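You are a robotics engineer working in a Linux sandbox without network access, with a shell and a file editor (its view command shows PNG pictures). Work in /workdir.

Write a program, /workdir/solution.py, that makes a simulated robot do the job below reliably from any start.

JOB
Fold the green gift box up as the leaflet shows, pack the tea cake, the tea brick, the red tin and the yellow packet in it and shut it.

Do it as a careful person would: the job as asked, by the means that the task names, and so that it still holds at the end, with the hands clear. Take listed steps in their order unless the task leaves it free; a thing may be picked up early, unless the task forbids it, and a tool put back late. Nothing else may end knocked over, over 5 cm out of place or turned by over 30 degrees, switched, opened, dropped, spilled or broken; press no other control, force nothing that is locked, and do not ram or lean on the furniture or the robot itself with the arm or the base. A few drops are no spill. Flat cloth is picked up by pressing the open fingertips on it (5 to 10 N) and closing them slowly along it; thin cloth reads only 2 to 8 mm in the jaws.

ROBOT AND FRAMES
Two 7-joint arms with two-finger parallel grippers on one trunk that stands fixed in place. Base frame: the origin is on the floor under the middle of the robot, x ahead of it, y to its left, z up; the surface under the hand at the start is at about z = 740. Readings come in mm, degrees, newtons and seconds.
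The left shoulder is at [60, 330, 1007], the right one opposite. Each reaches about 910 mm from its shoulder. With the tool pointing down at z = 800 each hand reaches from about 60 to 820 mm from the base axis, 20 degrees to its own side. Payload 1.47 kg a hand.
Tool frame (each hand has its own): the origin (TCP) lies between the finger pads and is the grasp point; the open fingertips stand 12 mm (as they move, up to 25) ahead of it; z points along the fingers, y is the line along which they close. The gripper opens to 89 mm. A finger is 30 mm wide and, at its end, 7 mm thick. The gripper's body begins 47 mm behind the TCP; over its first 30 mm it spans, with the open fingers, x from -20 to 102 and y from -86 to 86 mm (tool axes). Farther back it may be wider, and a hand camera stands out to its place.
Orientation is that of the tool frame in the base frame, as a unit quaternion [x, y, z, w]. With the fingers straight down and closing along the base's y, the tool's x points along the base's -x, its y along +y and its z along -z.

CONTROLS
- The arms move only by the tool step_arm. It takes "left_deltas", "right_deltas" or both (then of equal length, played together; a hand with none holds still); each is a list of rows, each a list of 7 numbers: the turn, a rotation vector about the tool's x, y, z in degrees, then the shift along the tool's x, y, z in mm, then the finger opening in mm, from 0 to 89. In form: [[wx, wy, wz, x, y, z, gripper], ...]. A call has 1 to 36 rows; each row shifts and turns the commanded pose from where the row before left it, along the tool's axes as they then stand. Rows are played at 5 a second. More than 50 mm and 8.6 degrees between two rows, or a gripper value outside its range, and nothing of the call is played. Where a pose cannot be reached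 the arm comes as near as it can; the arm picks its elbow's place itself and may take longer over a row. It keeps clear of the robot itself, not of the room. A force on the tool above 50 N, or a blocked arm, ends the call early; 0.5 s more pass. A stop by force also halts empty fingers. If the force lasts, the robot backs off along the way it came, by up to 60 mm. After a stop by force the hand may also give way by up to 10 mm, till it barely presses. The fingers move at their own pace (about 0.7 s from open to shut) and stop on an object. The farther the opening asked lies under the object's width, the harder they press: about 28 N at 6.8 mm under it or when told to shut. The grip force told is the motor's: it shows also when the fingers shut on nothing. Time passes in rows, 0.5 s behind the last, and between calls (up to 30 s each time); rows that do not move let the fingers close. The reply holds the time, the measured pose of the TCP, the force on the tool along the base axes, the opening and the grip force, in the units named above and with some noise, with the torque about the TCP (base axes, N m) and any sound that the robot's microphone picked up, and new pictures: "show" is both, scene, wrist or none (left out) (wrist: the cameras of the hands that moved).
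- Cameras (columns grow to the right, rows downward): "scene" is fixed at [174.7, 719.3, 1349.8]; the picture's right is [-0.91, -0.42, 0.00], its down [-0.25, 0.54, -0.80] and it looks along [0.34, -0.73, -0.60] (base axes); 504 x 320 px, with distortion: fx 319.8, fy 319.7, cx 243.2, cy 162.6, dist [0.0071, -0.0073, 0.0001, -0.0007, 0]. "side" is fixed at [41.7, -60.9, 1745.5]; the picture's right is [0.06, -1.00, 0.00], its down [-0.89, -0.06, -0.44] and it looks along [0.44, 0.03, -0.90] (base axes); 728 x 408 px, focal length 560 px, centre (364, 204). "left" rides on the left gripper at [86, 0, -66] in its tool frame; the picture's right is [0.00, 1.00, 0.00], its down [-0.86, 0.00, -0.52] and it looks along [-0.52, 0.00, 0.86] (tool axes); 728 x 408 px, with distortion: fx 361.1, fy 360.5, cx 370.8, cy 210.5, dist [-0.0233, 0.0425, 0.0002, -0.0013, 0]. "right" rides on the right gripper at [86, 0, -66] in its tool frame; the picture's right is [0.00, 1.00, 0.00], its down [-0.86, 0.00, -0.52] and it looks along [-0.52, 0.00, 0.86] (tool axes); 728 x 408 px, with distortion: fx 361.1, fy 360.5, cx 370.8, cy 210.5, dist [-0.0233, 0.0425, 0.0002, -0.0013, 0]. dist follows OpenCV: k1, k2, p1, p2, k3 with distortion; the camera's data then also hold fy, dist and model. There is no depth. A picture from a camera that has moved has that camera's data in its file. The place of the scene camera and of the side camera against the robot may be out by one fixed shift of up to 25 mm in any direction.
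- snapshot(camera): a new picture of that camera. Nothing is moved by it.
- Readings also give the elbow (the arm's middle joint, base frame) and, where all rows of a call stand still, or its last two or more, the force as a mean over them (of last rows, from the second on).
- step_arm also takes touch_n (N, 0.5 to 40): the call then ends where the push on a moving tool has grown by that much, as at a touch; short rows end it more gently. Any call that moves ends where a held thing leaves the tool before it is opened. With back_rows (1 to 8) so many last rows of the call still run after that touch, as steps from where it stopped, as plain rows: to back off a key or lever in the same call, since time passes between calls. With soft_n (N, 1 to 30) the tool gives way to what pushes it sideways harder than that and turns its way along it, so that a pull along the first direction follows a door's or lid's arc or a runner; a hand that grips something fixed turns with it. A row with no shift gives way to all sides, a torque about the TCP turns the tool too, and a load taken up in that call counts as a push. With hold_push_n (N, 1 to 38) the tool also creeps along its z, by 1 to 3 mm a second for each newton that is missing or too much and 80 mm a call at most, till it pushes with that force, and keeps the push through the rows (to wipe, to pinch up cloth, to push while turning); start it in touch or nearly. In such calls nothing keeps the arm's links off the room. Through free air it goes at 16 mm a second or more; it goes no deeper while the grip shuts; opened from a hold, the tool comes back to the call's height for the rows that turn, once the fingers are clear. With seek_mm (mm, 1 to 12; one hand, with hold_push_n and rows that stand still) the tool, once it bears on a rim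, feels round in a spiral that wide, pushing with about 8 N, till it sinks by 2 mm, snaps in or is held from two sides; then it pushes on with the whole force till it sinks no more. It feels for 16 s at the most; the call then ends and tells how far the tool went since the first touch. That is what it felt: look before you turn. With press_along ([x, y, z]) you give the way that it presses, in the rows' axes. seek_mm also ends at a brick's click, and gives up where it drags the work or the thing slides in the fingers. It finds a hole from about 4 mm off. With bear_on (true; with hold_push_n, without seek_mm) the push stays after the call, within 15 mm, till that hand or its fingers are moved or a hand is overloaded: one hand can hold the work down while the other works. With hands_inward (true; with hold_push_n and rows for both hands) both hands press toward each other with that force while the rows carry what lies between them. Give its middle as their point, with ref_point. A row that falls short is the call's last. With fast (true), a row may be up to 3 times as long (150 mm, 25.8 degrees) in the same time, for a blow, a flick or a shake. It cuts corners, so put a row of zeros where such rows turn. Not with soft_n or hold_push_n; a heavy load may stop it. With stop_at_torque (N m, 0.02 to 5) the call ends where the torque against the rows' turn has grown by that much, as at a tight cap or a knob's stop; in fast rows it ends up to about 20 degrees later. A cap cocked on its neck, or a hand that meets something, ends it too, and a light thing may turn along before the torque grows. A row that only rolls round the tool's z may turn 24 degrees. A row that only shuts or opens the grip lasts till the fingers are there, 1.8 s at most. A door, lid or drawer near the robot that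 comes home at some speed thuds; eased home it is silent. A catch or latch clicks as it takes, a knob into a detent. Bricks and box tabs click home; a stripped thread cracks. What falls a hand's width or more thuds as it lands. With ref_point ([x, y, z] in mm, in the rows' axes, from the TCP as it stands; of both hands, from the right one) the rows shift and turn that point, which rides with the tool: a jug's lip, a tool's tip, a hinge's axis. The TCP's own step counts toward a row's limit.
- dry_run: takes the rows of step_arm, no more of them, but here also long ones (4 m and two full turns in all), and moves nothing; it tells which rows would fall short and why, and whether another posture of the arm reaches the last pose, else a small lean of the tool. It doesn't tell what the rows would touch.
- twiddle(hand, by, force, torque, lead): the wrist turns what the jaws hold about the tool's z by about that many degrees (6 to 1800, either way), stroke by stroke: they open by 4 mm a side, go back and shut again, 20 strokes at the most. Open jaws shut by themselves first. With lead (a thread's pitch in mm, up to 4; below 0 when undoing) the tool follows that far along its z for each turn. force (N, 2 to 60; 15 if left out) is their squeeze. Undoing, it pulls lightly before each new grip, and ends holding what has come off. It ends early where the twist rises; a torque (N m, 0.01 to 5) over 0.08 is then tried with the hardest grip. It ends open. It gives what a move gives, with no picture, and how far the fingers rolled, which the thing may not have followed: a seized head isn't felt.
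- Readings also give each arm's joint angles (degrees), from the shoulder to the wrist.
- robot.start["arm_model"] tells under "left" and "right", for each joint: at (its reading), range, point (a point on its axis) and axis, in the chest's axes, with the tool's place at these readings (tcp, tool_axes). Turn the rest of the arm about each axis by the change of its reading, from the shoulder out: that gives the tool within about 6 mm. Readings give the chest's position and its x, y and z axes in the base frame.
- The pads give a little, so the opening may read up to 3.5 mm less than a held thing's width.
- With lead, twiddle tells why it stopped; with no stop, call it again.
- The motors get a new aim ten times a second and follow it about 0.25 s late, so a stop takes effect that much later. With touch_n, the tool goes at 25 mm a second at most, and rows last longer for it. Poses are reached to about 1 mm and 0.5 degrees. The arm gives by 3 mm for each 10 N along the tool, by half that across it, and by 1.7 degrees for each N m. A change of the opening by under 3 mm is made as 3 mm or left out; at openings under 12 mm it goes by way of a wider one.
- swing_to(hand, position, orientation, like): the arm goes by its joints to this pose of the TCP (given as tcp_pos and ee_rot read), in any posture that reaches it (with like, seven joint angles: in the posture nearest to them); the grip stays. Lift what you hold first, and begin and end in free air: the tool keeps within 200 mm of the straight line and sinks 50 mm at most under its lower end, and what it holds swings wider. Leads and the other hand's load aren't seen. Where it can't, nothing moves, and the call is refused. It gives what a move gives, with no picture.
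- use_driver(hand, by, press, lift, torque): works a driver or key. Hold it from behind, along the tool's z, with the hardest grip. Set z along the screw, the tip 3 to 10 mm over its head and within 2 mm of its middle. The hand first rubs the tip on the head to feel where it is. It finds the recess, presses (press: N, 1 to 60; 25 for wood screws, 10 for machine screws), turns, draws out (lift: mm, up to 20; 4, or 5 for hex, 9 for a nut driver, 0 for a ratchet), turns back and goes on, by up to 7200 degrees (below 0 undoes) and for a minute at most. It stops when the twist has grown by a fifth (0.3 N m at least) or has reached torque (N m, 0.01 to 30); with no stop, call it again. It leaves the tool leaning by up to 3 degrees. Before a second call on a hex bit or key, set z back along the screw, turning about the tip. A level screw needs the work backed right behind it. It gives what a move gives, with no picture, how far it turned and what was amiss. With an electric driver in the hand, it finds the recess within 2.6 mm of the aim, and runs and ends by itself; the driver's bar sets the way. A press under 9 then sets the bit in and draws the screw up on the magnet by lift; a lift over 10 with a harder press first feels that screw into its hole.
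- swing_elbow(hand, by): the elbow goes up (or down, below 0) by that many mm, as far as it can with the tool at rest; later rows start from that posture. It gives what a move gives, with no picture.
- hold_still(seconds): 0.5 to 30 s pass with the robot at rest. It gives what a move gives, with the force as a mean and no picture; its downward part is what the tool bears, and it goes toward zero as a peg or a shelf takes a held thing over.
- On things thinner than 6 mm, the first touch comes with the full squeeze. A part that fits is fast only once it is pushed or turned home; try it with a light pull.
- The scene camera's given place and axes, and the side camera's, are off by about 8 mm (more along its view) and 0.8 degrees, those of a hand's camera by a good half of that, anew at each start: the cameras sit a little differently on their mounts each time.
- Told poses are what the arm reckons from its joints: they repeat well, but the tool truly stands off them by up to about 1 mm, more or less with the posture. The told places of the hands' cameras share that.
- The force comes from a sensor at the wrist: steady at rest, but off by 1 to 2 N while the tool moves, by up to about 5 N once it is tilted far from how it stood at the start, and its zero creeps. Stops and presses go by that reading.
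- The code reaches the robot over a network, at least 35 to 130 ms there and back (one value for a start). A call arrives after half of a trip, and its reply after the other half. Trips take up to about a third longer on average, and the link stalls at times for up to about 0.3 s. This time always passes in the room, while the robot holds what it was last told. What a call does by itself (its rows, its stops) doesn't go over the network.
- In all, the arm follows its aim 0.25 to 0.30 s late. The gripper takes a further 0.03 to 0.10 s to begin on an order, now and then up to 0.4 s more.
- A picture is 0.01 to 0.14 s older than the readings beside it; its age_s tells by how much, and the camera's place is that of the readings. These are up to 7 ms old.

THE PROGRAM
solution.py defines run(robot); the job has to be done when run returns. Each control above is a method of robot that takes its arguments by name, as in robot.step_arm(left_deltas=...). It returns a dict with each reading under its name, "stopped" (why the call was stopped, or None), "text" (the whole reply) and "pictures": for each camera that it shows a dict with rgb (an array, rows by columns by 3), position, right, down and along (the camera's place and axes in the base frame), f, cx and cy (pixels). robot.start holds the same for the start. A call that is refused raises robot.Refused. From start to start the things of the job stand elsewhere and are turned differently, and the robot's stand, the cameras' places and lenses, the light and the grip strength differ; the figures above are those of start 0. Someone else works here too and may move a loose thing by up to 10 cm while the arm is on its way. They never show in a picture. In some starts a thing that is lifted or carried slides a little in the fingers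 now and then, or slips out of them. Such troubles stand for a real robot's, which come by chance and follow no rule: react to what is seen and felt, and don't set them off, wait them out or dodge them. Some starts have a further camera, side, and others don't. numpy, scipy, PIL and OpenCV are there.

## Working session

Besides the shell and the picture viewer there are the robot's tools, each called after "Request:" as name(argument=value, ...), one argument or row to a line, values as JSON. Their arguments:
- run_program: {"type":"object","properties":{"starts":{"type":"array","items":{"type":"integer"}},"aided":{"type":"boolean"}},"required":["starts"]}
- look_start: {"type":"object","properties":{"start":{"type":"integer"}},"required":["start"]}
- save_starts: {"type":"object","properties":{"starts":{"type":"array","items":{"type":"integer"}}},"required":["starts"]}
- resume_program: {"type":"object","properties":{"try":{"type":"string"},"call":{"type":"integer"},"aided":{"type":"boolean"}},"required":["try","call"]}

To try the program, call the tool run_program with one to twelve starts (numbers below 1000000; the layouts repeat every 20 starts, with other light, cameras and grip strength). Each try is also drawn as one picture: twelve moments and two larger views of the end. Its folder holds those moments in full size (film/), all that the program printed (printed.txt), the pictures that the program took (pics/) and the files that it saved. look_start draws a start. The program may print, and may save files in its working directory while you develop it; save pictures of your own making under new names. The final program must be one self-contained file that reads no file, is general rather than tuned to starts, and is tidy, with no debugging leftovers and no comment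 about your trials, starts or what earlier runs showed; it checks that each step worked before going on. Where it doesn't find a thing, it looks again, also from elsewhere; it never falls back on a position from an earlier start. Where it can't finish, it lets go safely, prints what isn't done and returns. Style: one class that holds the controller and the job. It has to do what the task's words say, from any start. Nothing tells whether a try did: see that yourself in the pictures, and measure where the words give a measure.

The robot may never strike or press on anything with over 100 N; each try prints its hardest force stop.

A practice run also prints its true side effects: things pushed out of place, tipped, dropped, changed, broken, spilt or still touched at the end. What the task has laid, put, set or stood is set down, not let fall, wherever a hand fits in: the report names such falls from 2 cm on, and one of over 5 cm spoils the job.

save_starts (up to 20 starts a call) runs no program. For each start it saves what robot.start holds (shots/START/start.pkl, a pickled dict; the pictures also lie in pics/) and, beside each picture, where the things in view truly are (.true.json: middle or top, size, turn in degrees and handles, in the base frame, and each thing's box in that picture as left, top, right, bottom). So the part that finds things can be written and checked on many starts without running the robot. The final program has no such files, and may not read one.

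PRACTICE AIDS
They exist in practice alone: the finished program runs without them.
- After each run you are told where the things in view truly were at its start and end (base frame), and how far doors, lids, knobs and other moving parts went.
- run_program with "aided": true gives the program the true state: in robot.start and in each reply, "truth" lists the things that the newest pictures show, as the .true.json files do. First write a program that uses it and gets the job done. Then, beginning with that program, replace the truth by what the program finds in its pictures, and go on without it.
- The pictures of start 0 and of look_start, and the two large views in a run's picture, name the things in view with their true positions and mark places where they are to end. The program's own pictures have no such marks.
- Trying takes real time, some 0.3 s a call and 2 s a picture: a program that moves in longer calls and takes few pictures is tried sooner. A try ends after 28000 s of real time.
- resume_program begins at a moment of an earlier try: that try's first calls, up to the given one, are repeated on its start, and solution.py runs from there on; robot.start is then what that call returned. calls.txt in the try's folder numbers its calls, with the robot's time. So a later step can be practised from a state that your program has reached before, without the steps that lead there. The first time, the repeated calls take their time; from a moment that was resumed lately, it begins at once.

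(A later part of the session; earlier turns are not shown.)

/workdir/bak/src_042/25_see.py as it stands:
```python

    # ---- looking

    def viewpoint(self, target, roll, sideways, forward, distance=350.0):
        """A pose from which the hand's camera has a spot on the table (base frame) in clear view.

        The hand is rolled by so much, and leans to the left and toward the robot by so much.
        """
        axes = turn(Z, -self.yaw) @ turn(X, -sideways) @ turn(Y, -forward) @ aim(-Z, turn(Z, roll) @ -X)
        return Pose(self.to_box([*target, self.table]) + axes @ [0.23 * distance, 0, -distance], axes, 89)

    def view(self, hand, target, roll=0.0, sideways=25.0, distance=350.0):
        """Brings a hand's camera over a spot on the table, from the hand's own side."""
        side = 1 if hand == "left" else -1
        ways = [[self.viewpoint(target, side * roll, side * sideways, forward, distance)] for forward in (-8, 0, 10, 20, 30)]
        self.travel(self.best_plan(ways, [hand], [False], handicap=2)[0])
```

```bash
cd /workdir; cat src/30_fold.py
```

```text
    # ---- folding

    @staticmethod
    def at_edge(flap, angle, lean, gap, below=0.0, offset=0.0):
        """An open hand, leaning outward, whose outer finger meets a flap with its pad so far past the edge."""
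        radial, normal = cosd(angle) * flap.out + sind(angle) * Z, cosd(angle) * Z - sind(angle) * flap.out
        along, across = -sind(lean) * flap.out - cosd(lean) * Z, cosd(lean) * flap.out - sind(lean) * Z
        edge = flap.crease + flap.length * radial - (1.5 if below else 0.7) * normal
        corner = edge + below * (along if angle + lean < 90 else -radial)
        return Pose(corner - across * gap / 2 + offset, aim(along, np.cross(flap.out, Z)), gap)

    def on_edge(self, hand, flap, angle, lean, gap, below, inward, upward):
        """The same, pushing toward the crease and round it with these forces."""
        force = upward * (cosd(angle) * Z - sind(angle) * flap.out) - inward * (cosd(angle) * flap.out + sind(angle) * Z)
        return self.at_edge(flap, angle, lean, gap, below, self.give(hand, force) + 0.1 * (force @ flap.out) * flap.out)

    def outline(self, flap, steps):
        """The way points of some steps (see on_edge), after one above the flap's edge."""
        return [self.at_edge(flap, 0, 6, steps[0][2], 0, 15 * flap.out + 50 * Z)] + [self.at_edge(flap, *step[:4]) for step in steps]

    def pry(self, hand, flap, lift):
        """Pushes a finger's pad against a flat flap's edge and lifts it by the friction there, so that a finger fits under it.

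        Gives the flap as it was felt to lie.
        """
        gap, (angle, lean, last_gap) = lift[0][2], lift[-1][:3]
        for push in (16, 18, 20):
            felt = flap
            self.move(hand, [self.at_edge(flap, 0, 6, gap, 0, 8 * flap.out + up * Z) for up in (4, 4, -1.5, -1.5)])
            self.move(hand, [self.at_edge(flap, 0, 6, gap, 0, -1.5 * Z)], step=4)
            for _ in range(3):
                self.move(hand, [self.on_edge(hand, felt, 0, 6, gap, 0, 16, -5)] * 3, step=4)
                self.rep('preload', [hand], []) #D
                lacking = push - self.force(hand) @ flap.out
                felt = felt._replace(crease=felt.crease - np.clip(0.4 * lacking, -2, 4) * flap.out)
                if abs(lacking) < 2:
                    break
            self.move(hand, [self.on_edge(hand, felt, *step) for step in lift], step=3.5, swing=4)
            self.rep('first', [hand], [flap.name, 'front', 'top'][:1 + 2 * (flap.name == 'inner')]) #D
            self.rest(hand)
            laden = self.force(hand)
            self.move(hand, [self.on_edge(hand, felt, angle - 15, 0.6 * lean, last_gap, 0, 3, 0),
                             self.at_edge(felt, 0.45 * angle, 0.45 * lean, last_gap, 0, 13 * flap.out)], step=9)
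            self.rest(hand)
            log('   laden', laden, self.force(hand)) #D
            if np.linalg.norm(laden - self.force(hand)) > 1.2:
                return felt
        raise Failure(f"the {flap.name} slips off the finger")

    @staticmethod
    def strokes(flap, lean):
        """Steps (see on_edge) that lift a flap off the table by its edge, and then bend it over by its face."""
        gap = min(flap.length + 8, 56)
        lift = [(0, np.degrees(3.6 / gap), gap, 0, 18, -2), (8, -3, gap, 0, 21, 2), (16, -2, gap + 4, 0, 24, 4),
                (25, 3, gap + 4, 0, 21, 4), (35, 8, gap + 4, 0, 19, 4), (45, 13, gap + 4, 0, 18, 4)]
        bend = [(15, 6, gap, 10, 3, 0), (25, 8, gap, 10, 7, 2), (35, 10, 40, 10, 8, 4), (50, 12, 32, 10, 6, 4), (65, 12, 24, 10, 5, 3),
                *((angle, 12 + (lean - 12) * share, 17, 11, 0, 4 + 2 * share)
                  for angle, share in zip([*np.linspace(78, flap.overfold - 16, 5), *(flap.overfold - np.arange(12, -1, -4))], (0.2, 0.5, 0.8, *[1] * 6)))]
        return lift, bend

    def raise_flap(self, flap):
        """Holds the box down with one hand, while the other raises a flap and creases it, further if it sprang back too far."""
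        def ways(offset):
            shifted = flap._replace(crease=flap.crease + offset, overfold=flap.overfold + 8 * (angle > 60))
            return [((shifted, lean), self.outline(shifted, sum(self.strokes(shifted, lean), []))) for lean in (16, 5, 27)]

        angle, middle, along = self.folds[flap.name], np.array([*flap.crease[:2], CARD]), np.cross(flap.out, Z)
        hand, (flap, lean) = self.hold_down([(middle - 115 * flap.out, -flap.out, ways(0))] + [
            (middle - 98 * flap.out + 44 * way, way, ways(-24 * way)) for way in (along, -along)], 9 * flap.out - 38 * Z)
        lift, bend = self.strokes(flap, lean)
        bend = [step for step in bend if step[0] > min(angle, 70) - 25]
        if angle < 14:
            flap = self.pry(hand, flap, lift)
        self.move(hand, [self.at_edge(flap, *bend[0][:4], 10 * flap.out + up * Z) for up in (45, 0)[angle < 14:]], step=10)
        self.move(hand, [self.on_edge(hand, flap, *step) for step in bend[:-4]], step=6, swing=4)
        # A side's ears come to bear on the flat walls beside the floor, and would be bent back by going on.
        for step in bend[-4:]:
            self.rep('bend', [hand], [flap.name]) #D
            if np.linalg.norm(self.force(hand)) > 9:
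                break
            self.move(hand, [self.on_edge(hand, flap, *step)] * 2)
        self.rep('second', [hand], [flap.name]) #D
        self.state = self.robot.hold_still(seconds=8)
        self.move(hand, [self.at_edge(flap, *step[:4]) for step in bend[-5:-10:-1]] + [self.at_edge(flap, 66, 8, 30, 10, up * Z) for up in (0, 40)], step=12)
        self.let_go(OTHER[hand])
        self.expect({flap.name: 83})

    @staticmethod
    def ear_way(side, end, wall, ear):
        """Way points for shut fingers to push an ear in; side and end are signs along x and y, wall and ear the creases' angles."""
        up, inward = cosd(wall) * side * X + sind(wall) * Z, cosd(wall) * Z - sind(wall) * side * X

        def pose(angle, clear=0.0, rise=0.0):
            along, normal = cosd(angle) * end * Y + sind(angle) * inward, cosd(angle) * inward - sind(angle) * end * Y
            roll = np.clip(angle, 45, 135) - 90
            facing = cosd(roll) * side * X + sind(roll) * end * Y
            tip = np.array([side * 86.5, end * 78.2, 1.5]) + 18 * up + 36 * along - (9 + clear) * normal
            return Pose(tip + rise * Z, aim(-Z, side * facing), 0)

        push = [pose(angle) for angle in np.linspace(0, EAR_OVERFOLD + 8 * (ear > 60), 10)]
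        return [pose(min(ear, 0), 26, 50), pose(min(ear, 0), 26), *push, pose(110), pose(76, 6), pose(76, 6, 55)]

    def fold_ears(self, end):
        """Turns in the two ears at the front (-1) or the back (1), as far as they aren't yet."""
        ears = {f"{name} {'back' if end > 0 else 'front'} ear": (side, self.folds[name + " side"]) for name, side in (("right", 1), ("left", -1))}
        ways = {name: self.ear_way(side, end, wall, self.folds[name]) for name, (side, wall) in ears.items() if not self.folded(name)}
        spots = [110] if end < 0 else [-105, 220] if self.folds["front"] < 10 else [220]
        hand, _ = self.hold_down([(np.array([0, y, CARD]), np.sign(y) * Y, [(None, sum(ways.values(), []))]) for y in spots], -22 * Z)
        for name, way in ways.items():
            self.move(hand, way[:2])
            self.move(hand, way[2:-3], step=12)
            self.rep('over', [hand], [name]) #D
            self.state = self.robot.hold_still(seconds=6)
            self.move(hand, way[-3:], step=20)
            self.expect({name: 90})
        self.let_go(OTHER[hand])

    @staticmethod
    def forward_at(angle):
        """The way that a front panel points when it is raised by an angle."""
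        return sind(angle) * Z - cosd(angle) * Y

    def over_wall(self, wall, gap, offset=0.0, lean=0.0):
        """Fingers, leaning inward, that reach down to just over the front wall's top crease, the outer pad on the card."""
        up = self.forward_at(90 + lean)
        tip = FRONT.crease + 47.1 * self.forward_at(wall) + 0.7 * up + max(gap - CARD, 0) / 2 * np.cross(up, X)
        return Pose(tip + offset, aim(-up, -X), gap)

    def rolling(self, wall, bend):
        """The inner finger pushes the inner wall, ever nearer its edge, while the outer one stays outside the front wall.

        wall is the front wall's angle, bend that of the two creases along its top together.
        """
        lengths = (47.1, 6.7, np.interp(bend, [80, 110, 150], [24, 34, 43]), 4.5)
        pad = FRONT.crease - 3 * (Y + Z) + sum(length * self.forward_at(wall + angle)
                                               for length, angle in zip(lengths, (0, min(0.8 * bend, 97), bend, bend - 90)))
        gap = 56 if bend < 110 else pad[1] - FRONT.crease[1] + CARD / 2
        return Pose(pad - gap / 2 * Y, aim(-Z, -X), gap)

    def fold_front(self):
        """Raises the front wall, rolls the inner wall over the ears and pinches the two together till the tabs take.

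        The inner wall only gets over the ears if the wall's top crease gives first, so that one is broken in beforehand.
        """
        wall, bend = self.folds["front"], self.folds["top"] + self.folds["inner"]
        flat = wall + bend < 50
        lift = [(angle, lean, 56, 0, push, 2 * (angle > 0)) for angle, lean, push in
                ((0, 3.7, 18), (6, -1, 20), (14, -1, 22), (25, 4, 22), (35, 9, 20), (45, 15, 20), (56, 22, 20))]
        if flat:
            upright = 80
            enter = [self.at_edge(FRONT._replace(length=chord), angle, 12, 40, 11) for angle, chord in
                     ((9, 108), (9, 97), (14, 94), (22, 92), (35, 90), (55, 89), (75, 89))] + [self.over_wall(58, 46, up * Z) for up in (30, 0)]
        else:
            upright = np.clip(100 - bend, 20, 80)
            outside = (self.corners[:, 1].min() - 12 - FRONT.crease[1] + 47.1 * cosd(upright)) * Y
            enter = [self.over_wall(upright, 70, outside + up * Z) for up in (80, 0)]
        pinch = [self.over_wall(upright, gap) for gap in (46, 46, 34, 24, 14, 0, 0, 0)]
        if upright < 80:
            pinch += [self.over_wall(angle, 0) for angle in np.linspace(upright, 80, 4)] + [self.over_wall(80, gap) for gap in (16, 16, 0, 0, 0)]
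        crease = [self.over_wall(angle, 0, -inward * self.forward_at(angle), lean) for angle, lean, inward in
                  ((89, 0, 0), (89, 0, 0), (70, 0, 0), (55, 0, 1), (40, 3, 2), (25, 8, 3), (10, 18, 3), *[(10, 20, 3)] * 4, (28, 18, 0), (45, 16, 0))]
        push = [self.rolling(*angles) for angles in np.linspace((45, 60), (88, 80), 5)]
        behind = ([self.over_wall(45, 56, up * Z - 14 * Y, 6) for up in (0, 0, 65)]
                  + [push[0]._replace(tip=push[0].tip - 25 * Y + up * Z) for up in (45, -5)])
        roll = [self.rolling(90, angle) for angle in (90, 104, 116, 128, 140, 150)]
        way = (self.outline(INNER, lift) if flat else []) + enter + pinch + crease + behind + push + roll
        hand, _ = self.hold_down([(np.array([0, 45, CARD]), Y, [(None, way)])], -9 * Y - 36 * Z, 30)
        names = ['front', 'top', 'inner', 'right side', 'left side', 'right front ear', 'left front ear'] #D
        if 2 * wall + bend < 14:
            self.pry(hand, INNER, lift)
        self.move(hand, enter, step=8)
        self.rep('enter', [hand], names) #D
        self.move(hand, pinch, step=8)
        self.rep('pinch', [hand], names) #D
        self.move(hand, crease[:-2], step=5) #D
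        self.rep('crease', [hand], names) #D
        self.move(hand, crease[-2:], step=5)
        self.move(hand, behind, step=20)
        self.rep('behind', [hand], names) #D
        self.move(hand, push, step=10)
        self.rep('up', [hand], names) #D
        self.move(hand, roll[:-4], step=4) #D
        self.rep('roll', [hand], names) #D
        self.move(hand, roll[-4:], step=4)
        self.rep('roll', [hand], names) #D
        self.move(hand, [Pose(np.array([0, -83.1 + max(gap, 10) / 2, 6]), roll[0].axes, gap) for gap in (26, 26, 20, 20, 14, 14, 0, 0, 0, 0)])
        self.rep('clamp', [hand], names) #D
        self.shift(hand, 3 * Z, gap=30)
        self.shift(hand, 70 * Z)
        self.let_go(OTHER[hand])
        self.expect({"front": 90, "top": 80, "inner": 98, "right side": 89, "left side": 89, "right front ear": 90, "left front ear": 90})
```

```bash
cd /workdir; cat src/24_vision.py src/25_see.py
```

```text
    # ---- pictures

    def sight(self, hand):
        """Takes a picture with a hand's camera."""
        picture = self.robot.snapshot(camera=hand)["pictures"][hand]
        lens = np.array([[picture["f"], 0, picture["cx"]], [0, picture.get("fy", picture["f"]), picture["cy"]], [0, 0, 1]])
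        rgb = cv2.undistort(np.ascontiguousarray(picture["rgb"]), lens, np.array(picture.get("dist", [0] * 5), float)).astype(np.float32)
        if hand not in self.tints:
            lit = rgb[rgb.sum(axis=2) > 120]
            by_warmth = lit[np.argsort(lit[:, 0] / (lit[:, 1] + 1))]
            self.tints[hand] = (WOOD / np.median(by_warmth[len(lit) * 5 // 10:len(lit) * 9 // 10], axis=0)).astype(np.float32)
        rgb *= self.tints[hand]
        clear = cv2.erode((rgb.max(axis=2) > 45).astype(np.float32), np.ones((7, 7)), borderValue=0)
        sight = Sight(hand, rgb, clear, lens, np.array(picture["position"], float),
                      np.column_stack([picture["right"], picture["down"], picture["along"]]))
        middles, radii = self.spheres(OTHER[hand], self.joints(OTHER[hand])[None], self.gap[OTHER[hand]])
        for point, radius in zip(self.in_camera(sight, middles[0]), radii):
            if point[2] > radius:
                cv2.circle(clear, np.round(self.pixels(sight, point)).astype(int).tolist(), int(1.2 * radius * lens[0, 0] / point[2]), 0, -1)
        return sight

    def in_camera(self, sight, points, mount=None):
        """Points of the base frame in a camera's frame; a mount is the camera's shift and turn from its told place."""
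        mount = self.mounts[sight.hand] if mount is None else mount
        return ((points - sight.place) @ sight.axes - mount[:3]) @ Rotation.from_rotvec(mount[3:], degrees=True).as_matrix()

    @staticmethod
    def pixels(sight, points):
        return points[..., :2] / np.maximum(points[..., 2:], 1) * np.diag(sight.lens)[:2] + sight.lens[:2, 2]

    def coloured(self, sights, colour, points):
        """How much of a colour the pictures show at a grid of points; nearer cameras count more."""
        amount, weight = 0, 1e-3
        for sight in sights:
            seen = self.in_camera(sight, points)
            where = self.pixels(sight, seen).astype(np.float32)
            worth = cv2.remap(sight.clear, where, None, cv2.INTER_LINEAR) * (400 / np.maximum(seen[..., 2], 100)) ** 4
            amount, weight = amount + worth * colour(cv2.remap(sight.rgb, where, None, cv2.INTER_LINEAR)), weight + worth
        return (amount / weight).astype(np.float32)

    def search(self, sights, colour, pattern, size, heights, headings, middle=(600, 0), extent=(450, 700), grain=2.0):
        """Looks within so far of a spot for a pattern of a size, whose colour shows at all these heights over the table."""
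        xs, ys = (np.arange(at - far, at + far, grain) for at, far in zip(middle, extent))
        amount = np.min([self.coloured(sights, colour, np.stack(np.broadcast_arrays(xs[:, None], ys, self.table + height), axis=-1))
                         for height in heights], axis=0)
        best = Match(-1, None, 0)
        across = grain * np.arange(-int(size / grain), int(size / grain) + 1)
        for heading in headings:
            inside, outside = pattern(across[:, None] * cosd(heading) + across * sind(heading), across * cosd(heading) - across[:, None] * sind(heading))
            scores = cv2.filter2D(amount, -1, (inside / inside.sum() - outside / outside.sum()).astype(np.float32), borderType=cv2.BORDER_CONSTANT)
            i, j = np.unravel_index(scores.argmax(), scores.shape)
            if scores[i, j] > best.score:
                best = Match(float(scores[i, j]), np.array([xs[i], ys[j]]), float(heading))
        return best

    @staticmethod
    def faces(folds):
        """Each panel's corners on its inner and its outer face (box frame), with the creases at these angles."""
        frames, faces = {"floor": (np.eye(3), np.zeros(3))}, []
        for name, (parent, outline) in PANELS.items():
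            corners = np.c_[outline, np.full(len(outline), CARD / 2)]
            if parent:
                (axes, shift), bent = frames[parent], turn(corners[0] - corners[-1], folds[name])
                frames[name] = axes @ bent, shift + axes @ (corners[0] - bent @ corners[0])
            axes, shift = frames[name]
            faces.append(corners @ axes.T + shift + np.array([1, -1])[:, None, None] * CARD / 2 * axes[:, 2])
        return sorted(faces, key=lambda pair: pair[..., 2].mean())

    def placed(self, points, values):
        """Points of the box in the base frame, with the box where the values have it."""
        return points @ turn(Z, values["yaw"]).T + [values["x"], values["y"], self.table]

    def drawn(self, sight, shrink, values):
        """How green each pixel of a shrunk picture would be; the card's cut edges are not green."""
        faces = self.faces(values)
        mount = np.array([values.get(i, known) for i, known in enumerate(self.mounts[sight.hand])])
        points = self.in_camera(sight, self.placed(np.vstack([pair.reshape(-1, 3) for pair in faces]), values), mount)
        pixels = np.round(16 * np.clip((self.pixels(sight, points) + 0.5) * 3 / shrink - 0.5, -1e5, 1e5)).astype(np.int32)
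        size = np.array(sight.clear.shape) // shrink
        image, first = np.zeros(3 * size, np.uint8), 0
        for pair in faces:
            inner, outer = slice(first, first + len(pair[0])), slice(first + len(pair[0]), first + 2 * len(pair[0]))
            first = outer.stop
            near, far = (inner, outer) if (points[outer][0] - points[inner][0]) @ points[inner][0] > 0 else (outer, inner)
            if pair[..., 2].max() > 2 * CARD:
                cv2.fillPoly(image, [pixels[far]], 0, shift=4)
            cv2.fillPoly(image, [pixels[near]], 255, shift=4)
        return cv2.resize(image, size[::-1].tolist(), interpolation=cv2.INTER_AREA).astype(np.float32) / 255

    def without_teas(self, sight, values):
        """Where a picture is clear and shows neither a tea nor, once packing has begun, the inside of the box."""
        clear, cube = sight.clear.copy(), np.array(list(product((-1, 1), (-1, 1), (0, 1))))
        blocks = [cube * [30, 30, 24] + [*seen.spot, self.table] for seen in self.teas.values()]
        if self.set_down:
            blocks.append(self.placed(cube * [72, 68, 24], values))
        for points in (self.in_camera(sight, block) for block in blocks):
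            if points[:, 2].min() > 30:
                cv2.fillConvexPoly(clear, cv2.convexHull(np.round(self.pixels(sight, points)).astype(np.int32)), 0)
        return clear

    def comparer(self, sights, shrink, about):
        """A function that tells, pixel by pixel, how the box as some values describe it differs from the shrunk pictures."""
        def shrunk(image):
            rows, columns = np.array(image.shape) // shrink
            return cv2.resize(image[:rows * shrink, :columns * shrink], (int(columns), int(rows)), interpolation=cv2.INTER_AREA)

        seen = [(shrunk(greenness(sight.rgb) * clear), shrunk(clear)) for sight in sights for clear in [self.without_teas(sight, about)]]
        return lambda values: np.concatenate([cv2.GaussianBlur(self.drawn(sight, shrink, values) * clear - green, (0, 0), 1).ravel()
                                              for sight, (green, clear) in zip(sights, seen)])

    def belief(self):
        return {"x": self.origin[0], "y": self.origin[1], "yaw": self.yaw, **self.folds}

    def believe(self, values):
        self.origin, self.yaw = np.array([values["x"], values["y"]]), values["yaw"]
        self.folds = {name: values[name] for name in self.folds}
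        self.corners = np.vstack([np.linspace(inner, np.roll(inner, 1, axis=0), 4, endpoint=False).reshape(-1, 3)
                                  for inner, _ in self.faces(self.folds)])

    def expect(self, folds):
        self.believe({**self.belief(), **folds})

    def fitted(self, sights, values, doubts, shrinks):
        """Adjusts the values that are in doubt (by so much each) till the box looks as in the pictures."""
        names, doubt = list(doubts), np.array(list(doubts.values()), float)
        nudge = np.array([{"x": 0.6, "y": 0.6, "yaw": 0.2, 0: 0.6, 1: 0.6, 2: 1, 3: 0.1, 4: 0.1, 5: 0.15}.get(name, 1.2) for name in names])
        first = numbers = np.array([values[name] for name in names], float)
        for shrink in shrinks:
            compare = self.comparer(sights, shrink, {**values, **dict(zip(names, numbers))})

            def misses(numbers):
                return compare({**values, **dict(zip(names, numbers))})

            for _ in range(3 if shrink < 8 else 8):
                slopes = np.array([(misses(numbers + step) - misses(numbers - step)) / (2 * step.sum()) for step in np.diag(nudge * shrink)])
                change = np.linalg.solve(slopes @ slopes.T * shrink + np.diag(doubt ** -2),
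                                         slopes @ misses(numbers) * shrink + (numbers - first) / doubt ** 2)
                numbers = numbers - change
                if np.abs(change / nudge).max() < 0.4 * shrink:
                    break
        return {**values, **dict(zip(names, numbers))}

    def likeliest(self, sights, values, grid, shrink):
        """Tries every combination of some values on a grid, and keeps the one that looks most as in the pictures."""
        compare = self.comparer(sights, shrink, values)
        return min(({**values, **dict(zip(grid, numbers))} for numbers in product(*grid.values())), key=lambda tried:
                   shrink * (compare(tried) ** 2).sum() + sum(abs(tried[name] - values[name]) for name in grid) / 20)

    def misfit(self, sights, values):
        """The share of the box's picture, and of a margin round it, that is not as the values have it."""
        near = np.concatenate([cv2.dilate(self.drawn(sight, 2, values), np.ones((9, 9))).ravel() for sight in sights])
        return (self.comparer(sights, 2, values)(values) ** 2 * near).sum() / (near.sum() + 1)

    # ---- looking

    def view(self, hand, target, roll=0.0, sideways=25.0, distance=350.0, alone=True):
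        """Brings a hand's camera over a spot on the table (base frame); the hand is rolled and leans to its own side."""
        side, ways = 1 if hand == "left" else -1, []
        for handicap, forward in zip(range(0, 10, 2), (-8, 0, 10, 20, 30)):
            axes = turn(Z, -self.yaw) @ turn(X, -side * sideways) @ turn(Y, -forward) @ aim(-Z, turn(Z, side * roll) @ -X)
            ways.append((handicap, [Pose(self.to_box([*target, self.table]) + axes @ [0.23 * distance, 0, -distance], axes, 89)]))
        self.travel(self.best_plan(ways, [hand], [False])[0], alone)

    def overview(self, x, y):
        """Pictures from high over the table, so far ahead and so far to either side."""
        for hand, side in zip(HANDS, (1, -1)):
            self.view(hand, (x, side * y), 0, 0, 400, hand == HANDS[0])
        return [self.sight(hand) for hand in HANDS]

    def box_middle(self):
        return self.to_base((self.corners.min(axis=0) + self.corners.max(axis=0)) / 2)[:2]

    def box_sights(self, roll=0.0):
        for hand in HANDS:
            self.view(hand, self.box_middle(), roll, alone=hand == HANDS[0])
        return [self.sight(hand) for hand in HANDS]

    def note_leaflet(self, sights):
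        seen = self.search(sights, whiteness, leaflet_pattern, 290, [CARD], range(-40, 41, 2), (750, 0), (400, 600), 4)
        if seen.score > (0.7 if self.leaflet else 0.4):
            self.leaflet = seen

    def note_teas(self, sights):
        """Follows the teas outside the box that someone has moved."""
        for tea in TEAS:
            if tea.name in self.teas and not self.set_down.get(tea.name):
                seen = self.spotted(tea, sights, self.teas[tea.name].spot, (140, 140))
                if seen and np.linalg.norm(seen.spot - self.teas[tea.name].spot) > 25:
                    self.teas[tea.name] = seen

    def survey(self):
        """Finds the blank, the leaflet, the table's edge and height and the teas, and learns how the cameras sit."""
        for x, y in OVERVIEWS:
            sights = self.overview(x, y)
            blank = self.search(sights, greenness, blank_pattern, 380, [CARD], range(0, 360, 5), grain=5)
            if blank.score < 0.5:
                continue
            self.expect({"x": blank.spot[0], "y": blank.spot[1], "yaw": blank.heading})
            for hand, roll in product(HANDS, (-70, 70)):
                self.view(hand, self.box_middle(), roll, 10)
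                sights.append(self.sight(hand))
            self.note_leaflet(sights)
            self.feel_table()
            if self.calibrate(sights):
                self.note_leaflet(sights)
                self.table_edge = self.search(sights, woodness, edge_pattern, 510, [0], [0], (300, 0), (250, 500), 4).spot[0]
                self.teas = {tea.name: seen for tea in TEAS for seen in [self.spotted(tea, sights)] if seen}
                log("survey", self.table, self.table_edge, self.leaflet, self.mounts) #D
                return self.look()
        raise Failure("the flat gift box was not found")

    def feel_table(self):
        """Learns the table's height from a touch on the box's floor."""
        plan, (over, down) = self.best_plan([(lean / 3, [self.pressing(CARD * Z, turn(Z, -self.yaw) @ -X, lean, lift) for lift in (30, 0)])
                                             for lean in (0, 12, 24)])
        hand = self.travel(plan)
        if self.move(hand, [down._replace(tip=down.tip - 25 * Z)], step=3, touch_n=4):
            raise Failure("the table was not felt")
        self.table += self.pose(hand, aimed=False).tip[2] - down.tip[2]
        self.let_go(hand)

    def calibrate(self, sights):
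        """Learns each camera's mount from its pictures of the flat blank; tells whether they all agree."""
        turned = self.to_base([0, 136, 0])
        for start in (self.belief(), {**self.belief(), "x": turned[0], "y": turned[1], "yaw": self.yaw + 180}):
            misfits = []
            for hand in HANDS:
                own = [sight for sight in sights if sight.hand == hand]
                start = self.fitted(own, {**start, **dict.fromkeys(MOUNT_DOUBT, 0)}, {**PLACE_DOUBT, **MOUNT_DOUBT}, (8, 4, 2, 1))
                self.mounts[hand] = np.array([start[i] for i in MOUNT_DOUBT])
                misfits.append(self.misfit(own, start))
            log("calibrate %.4f %.4f" % tuple(misfits)) #D
            if max(misfits) < 0.01:
                self.believe(start)
                return True
        return False

    def measure(self, sights, values, doubtful):
        """Fits the box to the pictures; each group of doubtful creases may be bent by any amount."""
        values = self.fitted(sights, values, PLACE_DOUBT, (8, 4))
        for _ in range(2):
            for group in doubtful:
                angles = range(-45 if group[0].endswith("ear") else 0, 121, 5 * len(group))
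                values = self.likeliest(sights, values, dict.fromkeys(group, angles), 2 if len(group) == 1 else 4)
            values = self.fitted(sights, values, {**PLACE_DOUBT, **{name: 10 for group in doubtful for name in group}}, (4, 2))
        return self.fitted(sights, values, {**PLACE_DOUBT, **{name: 3 for name in self.folds if values[name]}}, (1,))

    def look(self, *doubtful):
        """Measures where the box stands, how far its creases are bent and where the teas in sight are."""
        for roll in (0, 50, -40):
            sights, before = self.box_sights(roll), self.belief()
            values = self.measure(sights, before, doubtful)
            if self.misfit(sights, values) > 0.015:
                around = {name: before[name] + np.arange(-3, 4) * step for name, step in (("x", 35), ("y", 35), ("yaw", 12))}
                values = self.measure(sights, self.likeliest(sights, before, around, 8), [*doubtful, *([name] for name in self.folds)])
            self.compare_truth("look", sights, values) #D
            if self.misfit(sights, values) < 0.06:
                self.believe(values)
                self.note_leaflet(sights)
                self.note_teas(sights)
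                self.sights = sights
                self.dump() #D
                return
        raise Failure("the box can't be made out")

    def confirm(self, hand):
        """Makes sure, from where a hand hovers, that the box still stands about where it was seen, and follows a small shift."""
        sights = [self.sight(hand)]
        values = self.fitted(sights, self.belief(), {"x": 3, "y": 3, "yaw": 1}, (8, 4, 2))
        self.compare_truth("hover", sights, values) #D
        near = np.array([*self.pose(hand).tip[:2], 0])
        shift, misfit = np.linalg.norm(self.placed(near, values) - self.to_base(near)), self.misfit(sights, values)
        if shift > 12 or misfit > 0.08:
            raise Failure("the box has moved")
        if shift > 4 and misfit < 0.008:
            self.believe(values)

    def spotted(self, tea, sights, middle=(600, 0), extent=(450, 700), grain=2.0):
        """Where the pictures show a tea, on the table or on the card; None if they don't."""
        for colour, pattern, heights, period, least in tea.signs:
            seen = self.search(sights, colour, pattern, 48, heights, np.arange(0, period, 4 * grain), middle, extent, grain)
            self.compare_tea(tea, seen, least) #D
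            if seen.score > least:
                return seen
        return None

    def find_tea(self, tea):
        """Looks all over the table for a tea."""
        for overview in (None, *OVERVIEWS):
            seen = self.spotted(tea, self.overview(*overview) if overview else self.box_sights())
            if seen:
                return seen
        raise Failure(f"the {tea.name} was not found")
```

```bash
cd /workdir; cat src/40_pack.py src/50_shut.py src/60_job.py src/90_dev.py; cat w/full.py w/res.py w/x1.py w/resume.py; ls runs | tail -12
```

```text
    # ---- packing

    def grasps(self, tea):
        """Upright hand poses, at a tea's foot, that take it by its width and leave the fingers room."""
        seen = self.teas[tea.name]
        others = np.array([[*other.spot, self.table] for name, other in self.teas.items() if name != tea.name]).reshape(-1, 3)
        raised = self.corners[self.corners[:, 2] > 2 * CARD]
        foot = self.to_box([*seen.spot, self.table])
        foot[2] = CARD * (abs(foot[0]) < 100 and -90 < foot[1] < 295)
        found = []
        for roll in np.arange(0, 180, tea.symmetry or 45):
            pose = Pose(foot, aim(-Z, turn(Z, seen.heading + roll - self.yaw) @ X), tea.width + 24)
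            fingers = [(foot + side * (pose.gap / 2 + 4) * pose.axes[:, 1])[:2] for side in (1, -1)]
            found.append((min(cdist(fingers, self.to_box(others)[:, :2]).min(initial=99) - 30, cdist(fingers, raised[:, :2]).min(initial=99)), pose))
        most = max(room for room, _ in found)
        return [pose for room, pose in found if room >= min(most, 22)]

    def carrying_way(self, grasp, spot, height, facing, lean, grip):
        """Way points over a tea, down at it, up with it, over a spot and down there; the hand may lean toward the robot."""
        tilt = turn(Y, lean * np.sign((turn(Z, self.yaw) @ grasp.axes)[0, 0]))
        taken, put = grasp.axes @ tilt, (grasp.axes if facing is None else aim(-Z, facing)) @ tilt
        here, there = (foot + (3.5 + 15 * sind(lean)) * Z for foot in (grasp.tip, spot))
        return [Pose(here + 75 * Z, taken, grasp.gap), Pose(here, taken, grasp.gap), Pose(here + (height - grasp.tip[2]) * Z, taken, grip),
                Pose(there + (height - spot[2]) * Z, put, grip), Pose(there, put, grip)]

    def holds(self, hand, tea):
        return abs(self.width(hand) - tea.width + 1) < 3.2

    def hover_over(self, tea, spot, height, facings):
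        """Brings a hand over a tea and takes a closer look; gives the hand and the way points to carry the tea by."""
        for _ in range(4):
            before = self.teas[tea.name] = self.teas.get(tea.name) or self.find_tea(tea)
            plan, (_, down, up, over, placed) = self.best_plan([(lean / 2, self.carrying_way(grasp, spot, height, facing, lean, tea.width - 5))
                                                                for lean, grasp, facing in product((0, 20), self.grasps(tea), facings)])
            hand = self.travel(plan)
            seen = self.spotted(tea, [self.sight(hand)], before.spot, (90, 90), 1)
            if not seen:
                del self.teas[tea.name]
                continue
            self.teas[tea.name] = seen
            shift = turn(Z, -self.yaw) @ [*(seen.spot - before.spot), 0]
            spin = wrap(seen.heading - before.heading, tea.symmetry) if tea.symmetry else 0
            if np.linalg.norm(shift) < 15 and abs(spin) < 15:
                return hand, [Pose(pose.tip + shift, turn(Z, spin) @ pose.axes, pose.gap) for pose in (down, up)] + [over, placed]
        raise Failure(f"the {tea.name} is never where it was seen")

    def pick_up(self, hand, tea, down, up):
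        self.move(hand, [down._replace(tip=down.tip + 28 * Z)] * 2)
        if not self.move(hand, [down], step=5, touch_n=6):
            raise Failure(f"the fingers met something at the {tea.name}")
        self.move(hand, [down._replace(gap=gap) for gap in [tea.width + 8] * 3 + [up.gap] * 3])
        self.rep('grip', [hand], []) #D
        if not self.holds(hand, tea):
            self.shift(hand, 0, gap=down.gap)
            raise Failure(f"the {tea.name} is not between the fingers")
        if not self.move(hand, [up], step=25, carrying=True) or not self.holds(hand, tea):
            raise Failure(f"the {tea.name} slipped out")

    def lower(self, hand, tea, placed):
        """Lowers a held tea till it stands; tells whether that is about as low as it should be."""
        self.move(hand, [placed._replace(tip=placed.tip + 8 * Z)], step=5, touch_n=5, carrying=True)
        if not self.state["stopped"]:
            self.move(hand, [placed._replace(tip=placed.tip - 4 * Z)], step=1.5, touch_n=3, carrying=True)
        self.rep('down', [hand], []) #D
        if not self.holds(hand, tea):
            raise Failure(f"the {tea.name} slipped out")
        return self.pose(hand, aimed=False).tip[2] < placed.tip[2] + 14

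    def release(self, hand, tea):
        self.shift(hand, 0, gap=tea.width + 8)
        self.shift(hand, 70 * Z, step=25)

    def carry(self, tea, spot, height, facings):
        """Takes a tea at a height to a spot (box frame) and sets it down, facing one of some ways or (None) as it was."""
        hand, (down, up, over, placed) = self.hover_over(tea, spot, height, facings)
        seen = self.teas.pop(tea.name)
        self.pick_up(hand, tea, down, up)
        if not self.move(hand, [over] * 2, step=30, carrying=True) or not self.holds(hand, tea):
            raise Failure(f"the {tea.name} slipped out")
        if not self.lower(hand, tea, placed):
            self.move(hand, [over, up], step=30, carrying=True)
            self.lower(hand, tea, down._replace(gap=up.gap))
            self.release(hand, tea)
            self.teas[tea.name] = seen
            raise Failure(f"something is in the way of the {tea.name}")
        self.release(hand, tea)
        spin = Rotation.from_matrix(placed.axes @ down.axes.T).as_rotvec(degrees=True)[2]
        self.teas[tea.name] = Match(seen.score, self.to_base(spot)[:2], seen.heading + spin)

    def pack(self, tea):
        self.set_down[tea.name] = False
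        self.carry(tea, np.array([*tea.place, CARD]), WALL + 12, (Y, -Y))
        self.set_down[tea.name] = True

    def packed(self, tea):
        """Whether a tea was set down in the box and shows at its place there."""
        seen = self.set_down.get(tea.name) and self.spotted(tea, self.sights, self.origin, (85, 85), 1.5)
        if seen:
            self.teas[tea.name] = seen
        return bool(seen) and np.linalg.norm(self.to_box([*seen.spot, 0])[:2] - tea.place) < 14

    # ---- shutting

    @staticmethod
    def on_lid(back, lid, along, off=0.0):
        """A point so far along the lid and so far off its inner side, with the back wall and the lid at these angles from the table."""
        return (np.array([0, 81.6, 1.5]) + 47 * np.array([0, cosd(back), sind(back)])
                + along * np.array([0, cosd(lid), sind(lid)]) + off * np.array([0, -sind(lid), cosd(lid)]))

    @staticmethod
    def shoehorn(lean, x=0.0, offset=0.0):
        """Fingertips on the front wall's top, leaning outward, with their narrow sides just inside the wall."""
        axes = aim(sind(lean) * Y - cosd(lean) * Z, -Y)
        return Pose(np.array([x, -82.5, WALL]) + 3 * axes[:, 0] + offset, axes, 36)

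    def behind_lid(self, back, lid, radius, lean=30, clear=0.0):
        """Fingers, leaning back, whose narrow sides or tips touch the lid's outer face so far from its hinge."""
        axes, outward = aim(-sind(lean) * Y - cosd(lean) * Z, Y), sind(lid) * Y - cosd(lid) * Z
        if lid + lean < 90:
            return Pose(self.on_lid(back, lid, LID + 1.5, -1.5) + (LID - radius) * axes[:, 2] + (15 + clear) * axes[:, 0], axes, 36)
        return Pose(self.on_lid(back, lid, radius, -1.5) + (15 * abs(outward @ axes[:, 0]) + clear) * outward, axes, 36)

    def wing_way(self, side):
        """Way points to take a wing by its faces and raise the lid and the back wall by it."""
        def pinch(angle, gap=0, out=0):
            along = sind(angle - 32) * Y - cosd(angle - 32) * Z
            return Pose(self.on_lid(angle, angle, 85, 18) + side * 83 * X - out * along, aim(along, -Y), gap)

        return [pinch(0, 30, 55), pinch(0, 30), *(pinch(angle) for angle in (0, 12, 24, 36, 48, 60, 45, 30)), pinch(30, 30), pinch(30, 30, 55)]

    def shut(self):
        """Swings the lid over; the other hand holds the box by its front wall and guides the tuck flap in behind it."""
        names = ['back', 'lid', 'tuck'] #D
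        outside = self.behind_lid(22, 22, 135, clear=22)
        over = [self.behind_lid(*step) for step in ((24, 24, 135), (38, 42, 133), (50, 59, 130), (65, 80, 120), (80, 100, 108), (90, 115, 100),
                                                    (90, 130, 100), (90, 143, 101), (90, 155, 102))]
        (holder, worker), (_, way) = self.best_pair([([(None, [self.shoehorn(22, 0, 70 * Z), self.shoehorn(22)])],
                                                      [(self.wing_way(side),) * 2 for side in (1, -1)])])
        other, hand = holder.hand, worker.hand
        self.confirm(self.travel(holder))
        self.press(other, self.shoehorn(22), -20 * Z)
        press = self.give(other, -20 * Z)
        self.travel(worker, alone=False)
        self.move(hand, [way[1]] * 2 + [way[2]] * 4, step=25)
        self.rep('pinch', [hand, other], names) #D
        self.move(hand, way[3:8], step=20, carrying=True)
        self.rep('lift', [hand, other], names) #D
        self.move(hand, way[8:], step=25)
        self.rep('free', [hand, other], names) #D
        self.travel(self.best_plan([(0, [outside._replace(tip=outside.tip + 70 * Z + 30 * Y), outside, *over])], [hand])[0], alone=False)
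        self.move(hand, [outside], step=30)
        self.move(hand, over, step=15)
        self.rep('push', [hand], names) #D
        tucking = ((157, 12), (160, 4), (164, 0), (168, 0), (172, 0))
        self.move_both({hand: [self.behind_lid(90, lid, 103) for lid, _ in tucking],
                        other: [self.shoehorn(lean, 0, press) for _, lean in tucking]}, step=2, swing=2)
        self.rep('tuck', [hand, other], names) #D
        self.move(other, [self.shoehorn(12, 0, press), self.shoehorn(15, 0, 3 * Z), self.shoehorn(22, 0, 20 * Z - 20 * Y)._replace(gap=40)], step=10)
        self.move(hand, [self.behind_lid(90, lid, 103) for lid in (176, 180, 182)], step=3)
        self.rep('press', [hand], names) #D
        self.state = self.robot.hold_still(seconds=10)
        self.shift(hand, 40 * Z, step=5)
        self.expect({"back": 90, "lid": 90, "tuck": 88, "right wing": 88, "left wing": 88})

    # ---- the job

    def insist(self, goal, step, done, doubtful=()):
        """Does a step and looks at what came of it, till the pictures show that it is done."""
        for _ in range(4):
            if done():
                return
            log("==", goal, "t=%.0f" % self.state["time_s"], "cpu=%.0f" % time.process_time()) #D
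            try:
                step()
            except Failure as trouble:
                print(f"Trouble: {trouble}.")
                self.back_off()
            self.look(*doubtful)
        if not done():
            raise Failure(f"could not {goal}")

    def folded(self, *creases):
        return all(self.folds[name] >= LEAST_FOLD[name] for name in creases)

    def fold(self, goal, step, creases, doubtful=None):
        def with_room():
            self.insist("make room", self.make_room, self.has_room)
            step()

        self.insist(goal, with_room, lambda: self.folded(*creases), doubtful or [[name] for name in creases])

    def back_off(self):
        for hand in HANDS:
            if self.pose(hand).tip[2] < 150:
                self.let_go(hand)

    def turn_ears(self, end, name):
        self.fold(f"turn the {name} ears in", lambda: self.fold_ears(end), [f"right {name} ear", f"left {name} ear"])

    def work(self):
        if self.leaflet is None: #D
            self.survey() #D
        for flap in SIDES:
            if self.folds["right back ear"] < 30: #D
              self.fold(f"raise the {flap.name}", lambda: self.raise_flap(flap), [flap.name],
                      [[name] for name, (parent, _) in PANELS.items() if flap.name in (name, parent)])
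        self.turn_ears(1, "back")
        self.turn_ears(-1, "front")
        self.fold("roll the front wall over", self.fold_front, ["front"], [["front", "top", "inner"], ["right side"], ["left side"]])
        for flap in (*WINGS, TUCK):
            self.fold(f"raise the lid's {flap.name}", lambda: self.raise_flap(flap), [flap.name])
        self.turn_ears(1, "back")
        for tea in TEAS * 2:
            self.insist(f"pack the {tea.name}", lambda: self.pack(tea), lambda: self.packed(tea))
        self.insist("shut the lid", self.shut, lambda: self.folded("back", "lid"), [["back", "lid"]])

    def rep(self, m, hands, names): #D
        snd = [l for l in self.state.get('text', '').split('\n') if 'sound' in l or 'click' in l.lower() or 'heard' in l] #D
        a = truth(self, self.state) #D
        if names and DEEP: a = see(self, quiet=True) #D
        log(' ', m, *[f"{h[0]} {self.pose(h, False).tip} F{self.force(h)} g{self.width(h)}" for h in hands], *[f"{n}={a[n]:.0f}" for n in names if n in a], *(['box %.0f %.0f %.0f %.0f %.0f' % a['box']] if 'box' in a else []), *snd) #D

    def compare_truth(self, m, sights, v): #D
        a = self.__dict__.get('ang', {}) #D
        b = a.get('box', (self.origin[0], self.origin[1], 0, self.yaw)) #D
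        log(' ', m, 'mis %.3f' % self.misfit(sights, v), 'vs truth %.1f %.1f %.1f' % (v['x'] - b[0], v['y'] - b[1], wrap(v['yaw'] - b[3])), 'vs last %.1f %.1f %.1f' % (v['x'] - self.origin[0], v['y'] - self.origin[1], v['yaw'] - self.yaw), #D
            *[f"{''.join(w[0] for w in n.split()) if ' ' in n else n}={v[n]:.0f}" + (f"/{a[n]:.0f}" if n in a else "") for n in self.folds if m == 'look' and (abs(v[n]) > 1 or abs(a.get(n, 0)) > 2)]) #D

    def compare_tea(self, tea, seen, least): #D
        t = self.__dict__.get('tr', {}).get(tea.name) #D
        if seen.score < least: return #D
        if t and not TEAS_LOG and np.linalg.norm(seen.spot - t['centre'][:2]) < 6: return #D
        log(' ', tea.name, '%.2f' % seen.score, seen.spot - (t['centre'][:2] if t else 0), round(wrap(seen.heading - (t['yaw'] if t else 0), tea.symmetry)) if tea.symmetry else '') #D

    def dump(self): #D
        d = {k: getattr(self, k) for k in ('table', 'table_edge', 'mounts', 'tints', 'set_down')} #D
        d.update(belief=self.belief(), leaflet=tuple(self.leaflet), teas={k: tuple(v) for k, v in self.teas.items()}) #D
        pickle.dump(d, open('state_%06.1f.pkl' % self.state['time_s'], 'wb')) #D

class Tap:
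    def __init__(s,r): s.r=r; s.job=None
    def __getattr__(s,n): return getattr(s.r,n)
    def snapshot(s,camera):
        o=s.r.snapshot(camera=camera); truth(s.job,o); return o
def run(robot):
    t=Tap(robot); b=t.job=GiftBoxJob(t); truth(b,robot.start)
    try: b.work()
    except Failure as e: print('FAILED',e)
    log('end t=%.0f cpu=%.0f'%(b.state['time_s'],time.process_time()))
import sys,glob,pickle,base64,os
d=glob.glob('/workdir/runs/%s_*'%sys.argv[1])[0]
fs=sorted(glob.glob(d+'/**/state_*.pkl',recursive=True))
calls=[l.split() for l in open(d+'/calls.txt') if l[0].isdigit()]
def call(f):
    t=float(f[-10:-4]); return max(int(c[0]) for c in calls if float(c[1])<t+1.5 and c[3]=='snapshot')
if len(sys.argv)<3:
    for f in fs:
        s=pickle.load(open(f,'rb')); print(f[-10:-4],call(f),' '.join('%s=%.0f'%(''.join(w[0] for w in k.split()) if ' ' in k else k,v) for k,v in s['belief'].items() if abs(v)>1),s['set_down'])
else:
    f=min(fs,key=lambda f:abs(float(f[-10:-4])-float(sys.argv[2])))
    src=open('/workdir/w/full.py').read().replace("    try: b.work()","""    import base64
    d=pickle.loads(base64.b64decode(%r))
    for k in ('table','table_edge','mounts','tints','set_down'): setattr(b,k,d[k])
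    b.believe(d['belief']); b.leaflet=Match(*d['leaflet']); b.teas={k:Match(*v) for k,v in d['teas'].items()}
    b.sights=[b.sight(h) for h in HANDS]
    try: %s"""%(base64.b64encode(open(f,'rb').read()),sys.argv[3] if len(sys.argv)>3 else 'b.work()'))
    open('/workdir/w/resume.py','w').write(src); os.system('sh /workdir/mk.sh w/resume.py'); print(os.path.basename(d),'call',call(f))

def expt(b):
    hand='left'; other='right'
    b.flipped[hand]=b.pose(hand).axes[0,0]>0
    names=['front','top','inner']
    axes=aim(-Z,-X)
    b.gap[hand]=56; b.gap[other]=30
    b.aimed[other]=(b.aimed[other][0]+turn(Z,b.yaw)@(b.give(other,-6*Y-34*Z)),b.aimed[other][1])
    b.move(hand,[b.rolling(90, angle) for angle in (116, 128, 140, 150)],step=4)
    b.shift(other,b.give(other,15*Y),step=2)
    b.rep('start',[hand,other],names)
    b.move(hand, [Pose(np.array([0, -83.1 + max(gap, 10) / 2, 4.5]), axes, gap) for gap in (26, 26, 20, 20, 14, 14, 0, 0, 0, 0)])
    b.rep('clamp',[hand],names); print(b.state['left_finger_force'])
    b.state=b.robot.hold_still(seconds=3); b.rep('held',[hand],names)
    for d in (3*Z,2*Z,2*Z,2*Z,-2*Y,-2*Y,-2*Y,-3*Z,-3*Z,-3*Z):
        b.shift(hand,d,step=1); b.rep(str(d),[hand],names)
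    b.shift(hand,0,gap=30); b.rep('off',[hand],names)

class Tap:
    def __init__(s,r): s.r=r; s.job=None
    def __getattr__(s,n): return getattr(s.r,n)
    def snapshot(s,camera):
        o=s.r.snapshot(camera=camera); truth(s.job,o); return o
def run(robot):
    t=Tap(robot); b=t.job=GiftBoxJob(t); truth(b,robot.start)
    import base64
    d=pickle.loads(base64.b64decode(b'gASVVgUAAAAAAAB9lCiMBXRhYmxllEdAhyJm0mcWCYwKdGFibGVfZWRnZZRLxowGbW91bnRzlH2UKIwEbGVmdJSMFm51bXB5Ll9jb3JlLm11bHRpYXJyYXmUjAxfcmVjb25zdHJ1Y3SUk5SMBW51bXB5lIwHbmRhcnJheZSTlEsAhZRDAWKUh5RSlChLAUsGhZRoCYwFZHR5cGWUk5SMAmY4lImIh5RSlChLA4wBPJROTk5K/////0r/////SwB0lGKJQzDNzMzMzMwSwAAAAAAAAPg/MzMzMzMzEcAzMzMzMzPTv5qZmZmZmbm/mpmZmZmZyb+UdJRijAVyaWdodJRoCGgLSwCFlGgNh5RSlChLAUsGhZRoFYlDMGZmZmZmZuY/MzMzMzMzIkAzMzMzMzPjP5qZmZmZmbm/MzMzMzMz47+amZmZmZnJP5R0lGJ1jAV0aW50c5R9lCiMBGxlZnSUaAhoC0sAhZRoDYeUUpQoSwFLA4WUaBKMAmY0lImIh5RSlChLA2gWTk5OSv////9K/////0sAdJRiiUMMNpRXP/cSWj+4fEs/lHSUYowFcmlnaHSUaAhoC0sAhZRoDYeUUpQoSwFLA4WUaCqJQww8iG8/f1lvPyy+Yj+UdJRidYwIc2V0X2Rvd26UfZSMBmJlbGllZpR9lCiMAXiUaAaMBnNjYWxhcpSTlGgSjAJmOJSJiIeUUpQoSwNoFk5OTkr/////Sv////9LAHSUYkMIGQpQYuXge0CUhpRSlIwBeZRoO2g+QwhjPKTAGo9VQJSGlFKUjAN5YXeUaDtoPkMIFadw6qUoZkCUhpRSlIwFZnJvbnSURwAAAAAAAAAAjAN0b3CURwAAAAAAAAAAjAVpbm5lcpRHAAAAAAAAAACMBGJhY2uURwAAAAAAAAAAjANsaWSURwAAAAAAAAAAjAR0dWNrlEcAAAAAAAAAAIwKcmlnaHQgc2lkZZRoO2g+Qwg9RRRPSKxVQJSGlFKUjAlsZWZ0IHNpZGWUaDtoPkMILLLb+OKSUkCUhpRSlIwPcmlnaHQgZnJvbnQgZWFylGg7aD5DCLv1CndlzFZAlIaUUpSMDmxlZnQgZnJvbnQgZWFylGg7aD5DCKcmE2kz/VZAlIaUUpSMDnJpZ2h0IGJhY2sgZWFylGg7aD5DCOpda/ivu1dAlIaUUpSMDWxlZnQgYmFjayBlYXKUaDtoPkMI22lAnR/GVkCUhpRSlIwKcmlnaHQgd2luZ5RHAAAAAAAAAACMCWxlZnQgd2luZ5RHAAAAAAAAAAB1jAdsZWFmbGV0lEc/64dP4AAAAGgIaAtLAIWUaA2HlFKUKEsBSwKFlGgSjAJpOJSJiIeUUpQoSwNoFk5OTkr/////Sv////9LAHSUYolDEI4CAAAAAAAAfAAAAAAAAACUdJRiR8AoAAAAAAAAh5SMBHRlYXOUfZQojAh0ZWEgY2FrZZRLAWgIaAtLAIWUaA2HlFKUKEsBSwKFlGgViUMQAAAAAABAgUAAAAAAANB0QJR0lGJHwFYAAAAAAACHlIwJdGVhIGJyaWNrlEsBaAhoC0sAhZRoDYeUUpQoSwFLAoWUaBWJQxAAAAAAACiAQAAAAAAAsHjAlHSUYkdAV8AAAAAAAIeUjAdyZWQgdGlulEsBaAhoC0sAhZRoDYeUUpQoSwFLAoWUaBWJQxAAAAAAAKB3QAAAAAAA4HdAlHSUYkdAY0AAAAAAAIeUjA15ZWxsb3cgcGFja2V0lEsBaAhoC0sAhZRoDYeUUpQoSwFLAoWUaBWJQxAAAAAAACB2QAAAAAAA0HzAlHSUYkdAYaAAAAAAAIeUdXUu'))
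    for k in ('table','table_edge','mounts','tints','set_down'): setattr(b,k,d[k])
    b.believe(d['belief']); b.leaflet=Match(*d['leaflet']); b.teas={k:Match(*v) for k,v in d['teas'].items()}
    b.sights=[b.sight(h) for h in HANDS]
    try: expt(b)
    except Failure as e: print('FAILED',e)
    log('end t=%.0f cpu=%.0f'%(b.state['time_s'],time.process_time()))
042_start37
042_start38
043_start44
044_start40
045_start40
046_start40
047_start40
048_start40
049_start40
050_start40
051_start40
052_start40
```

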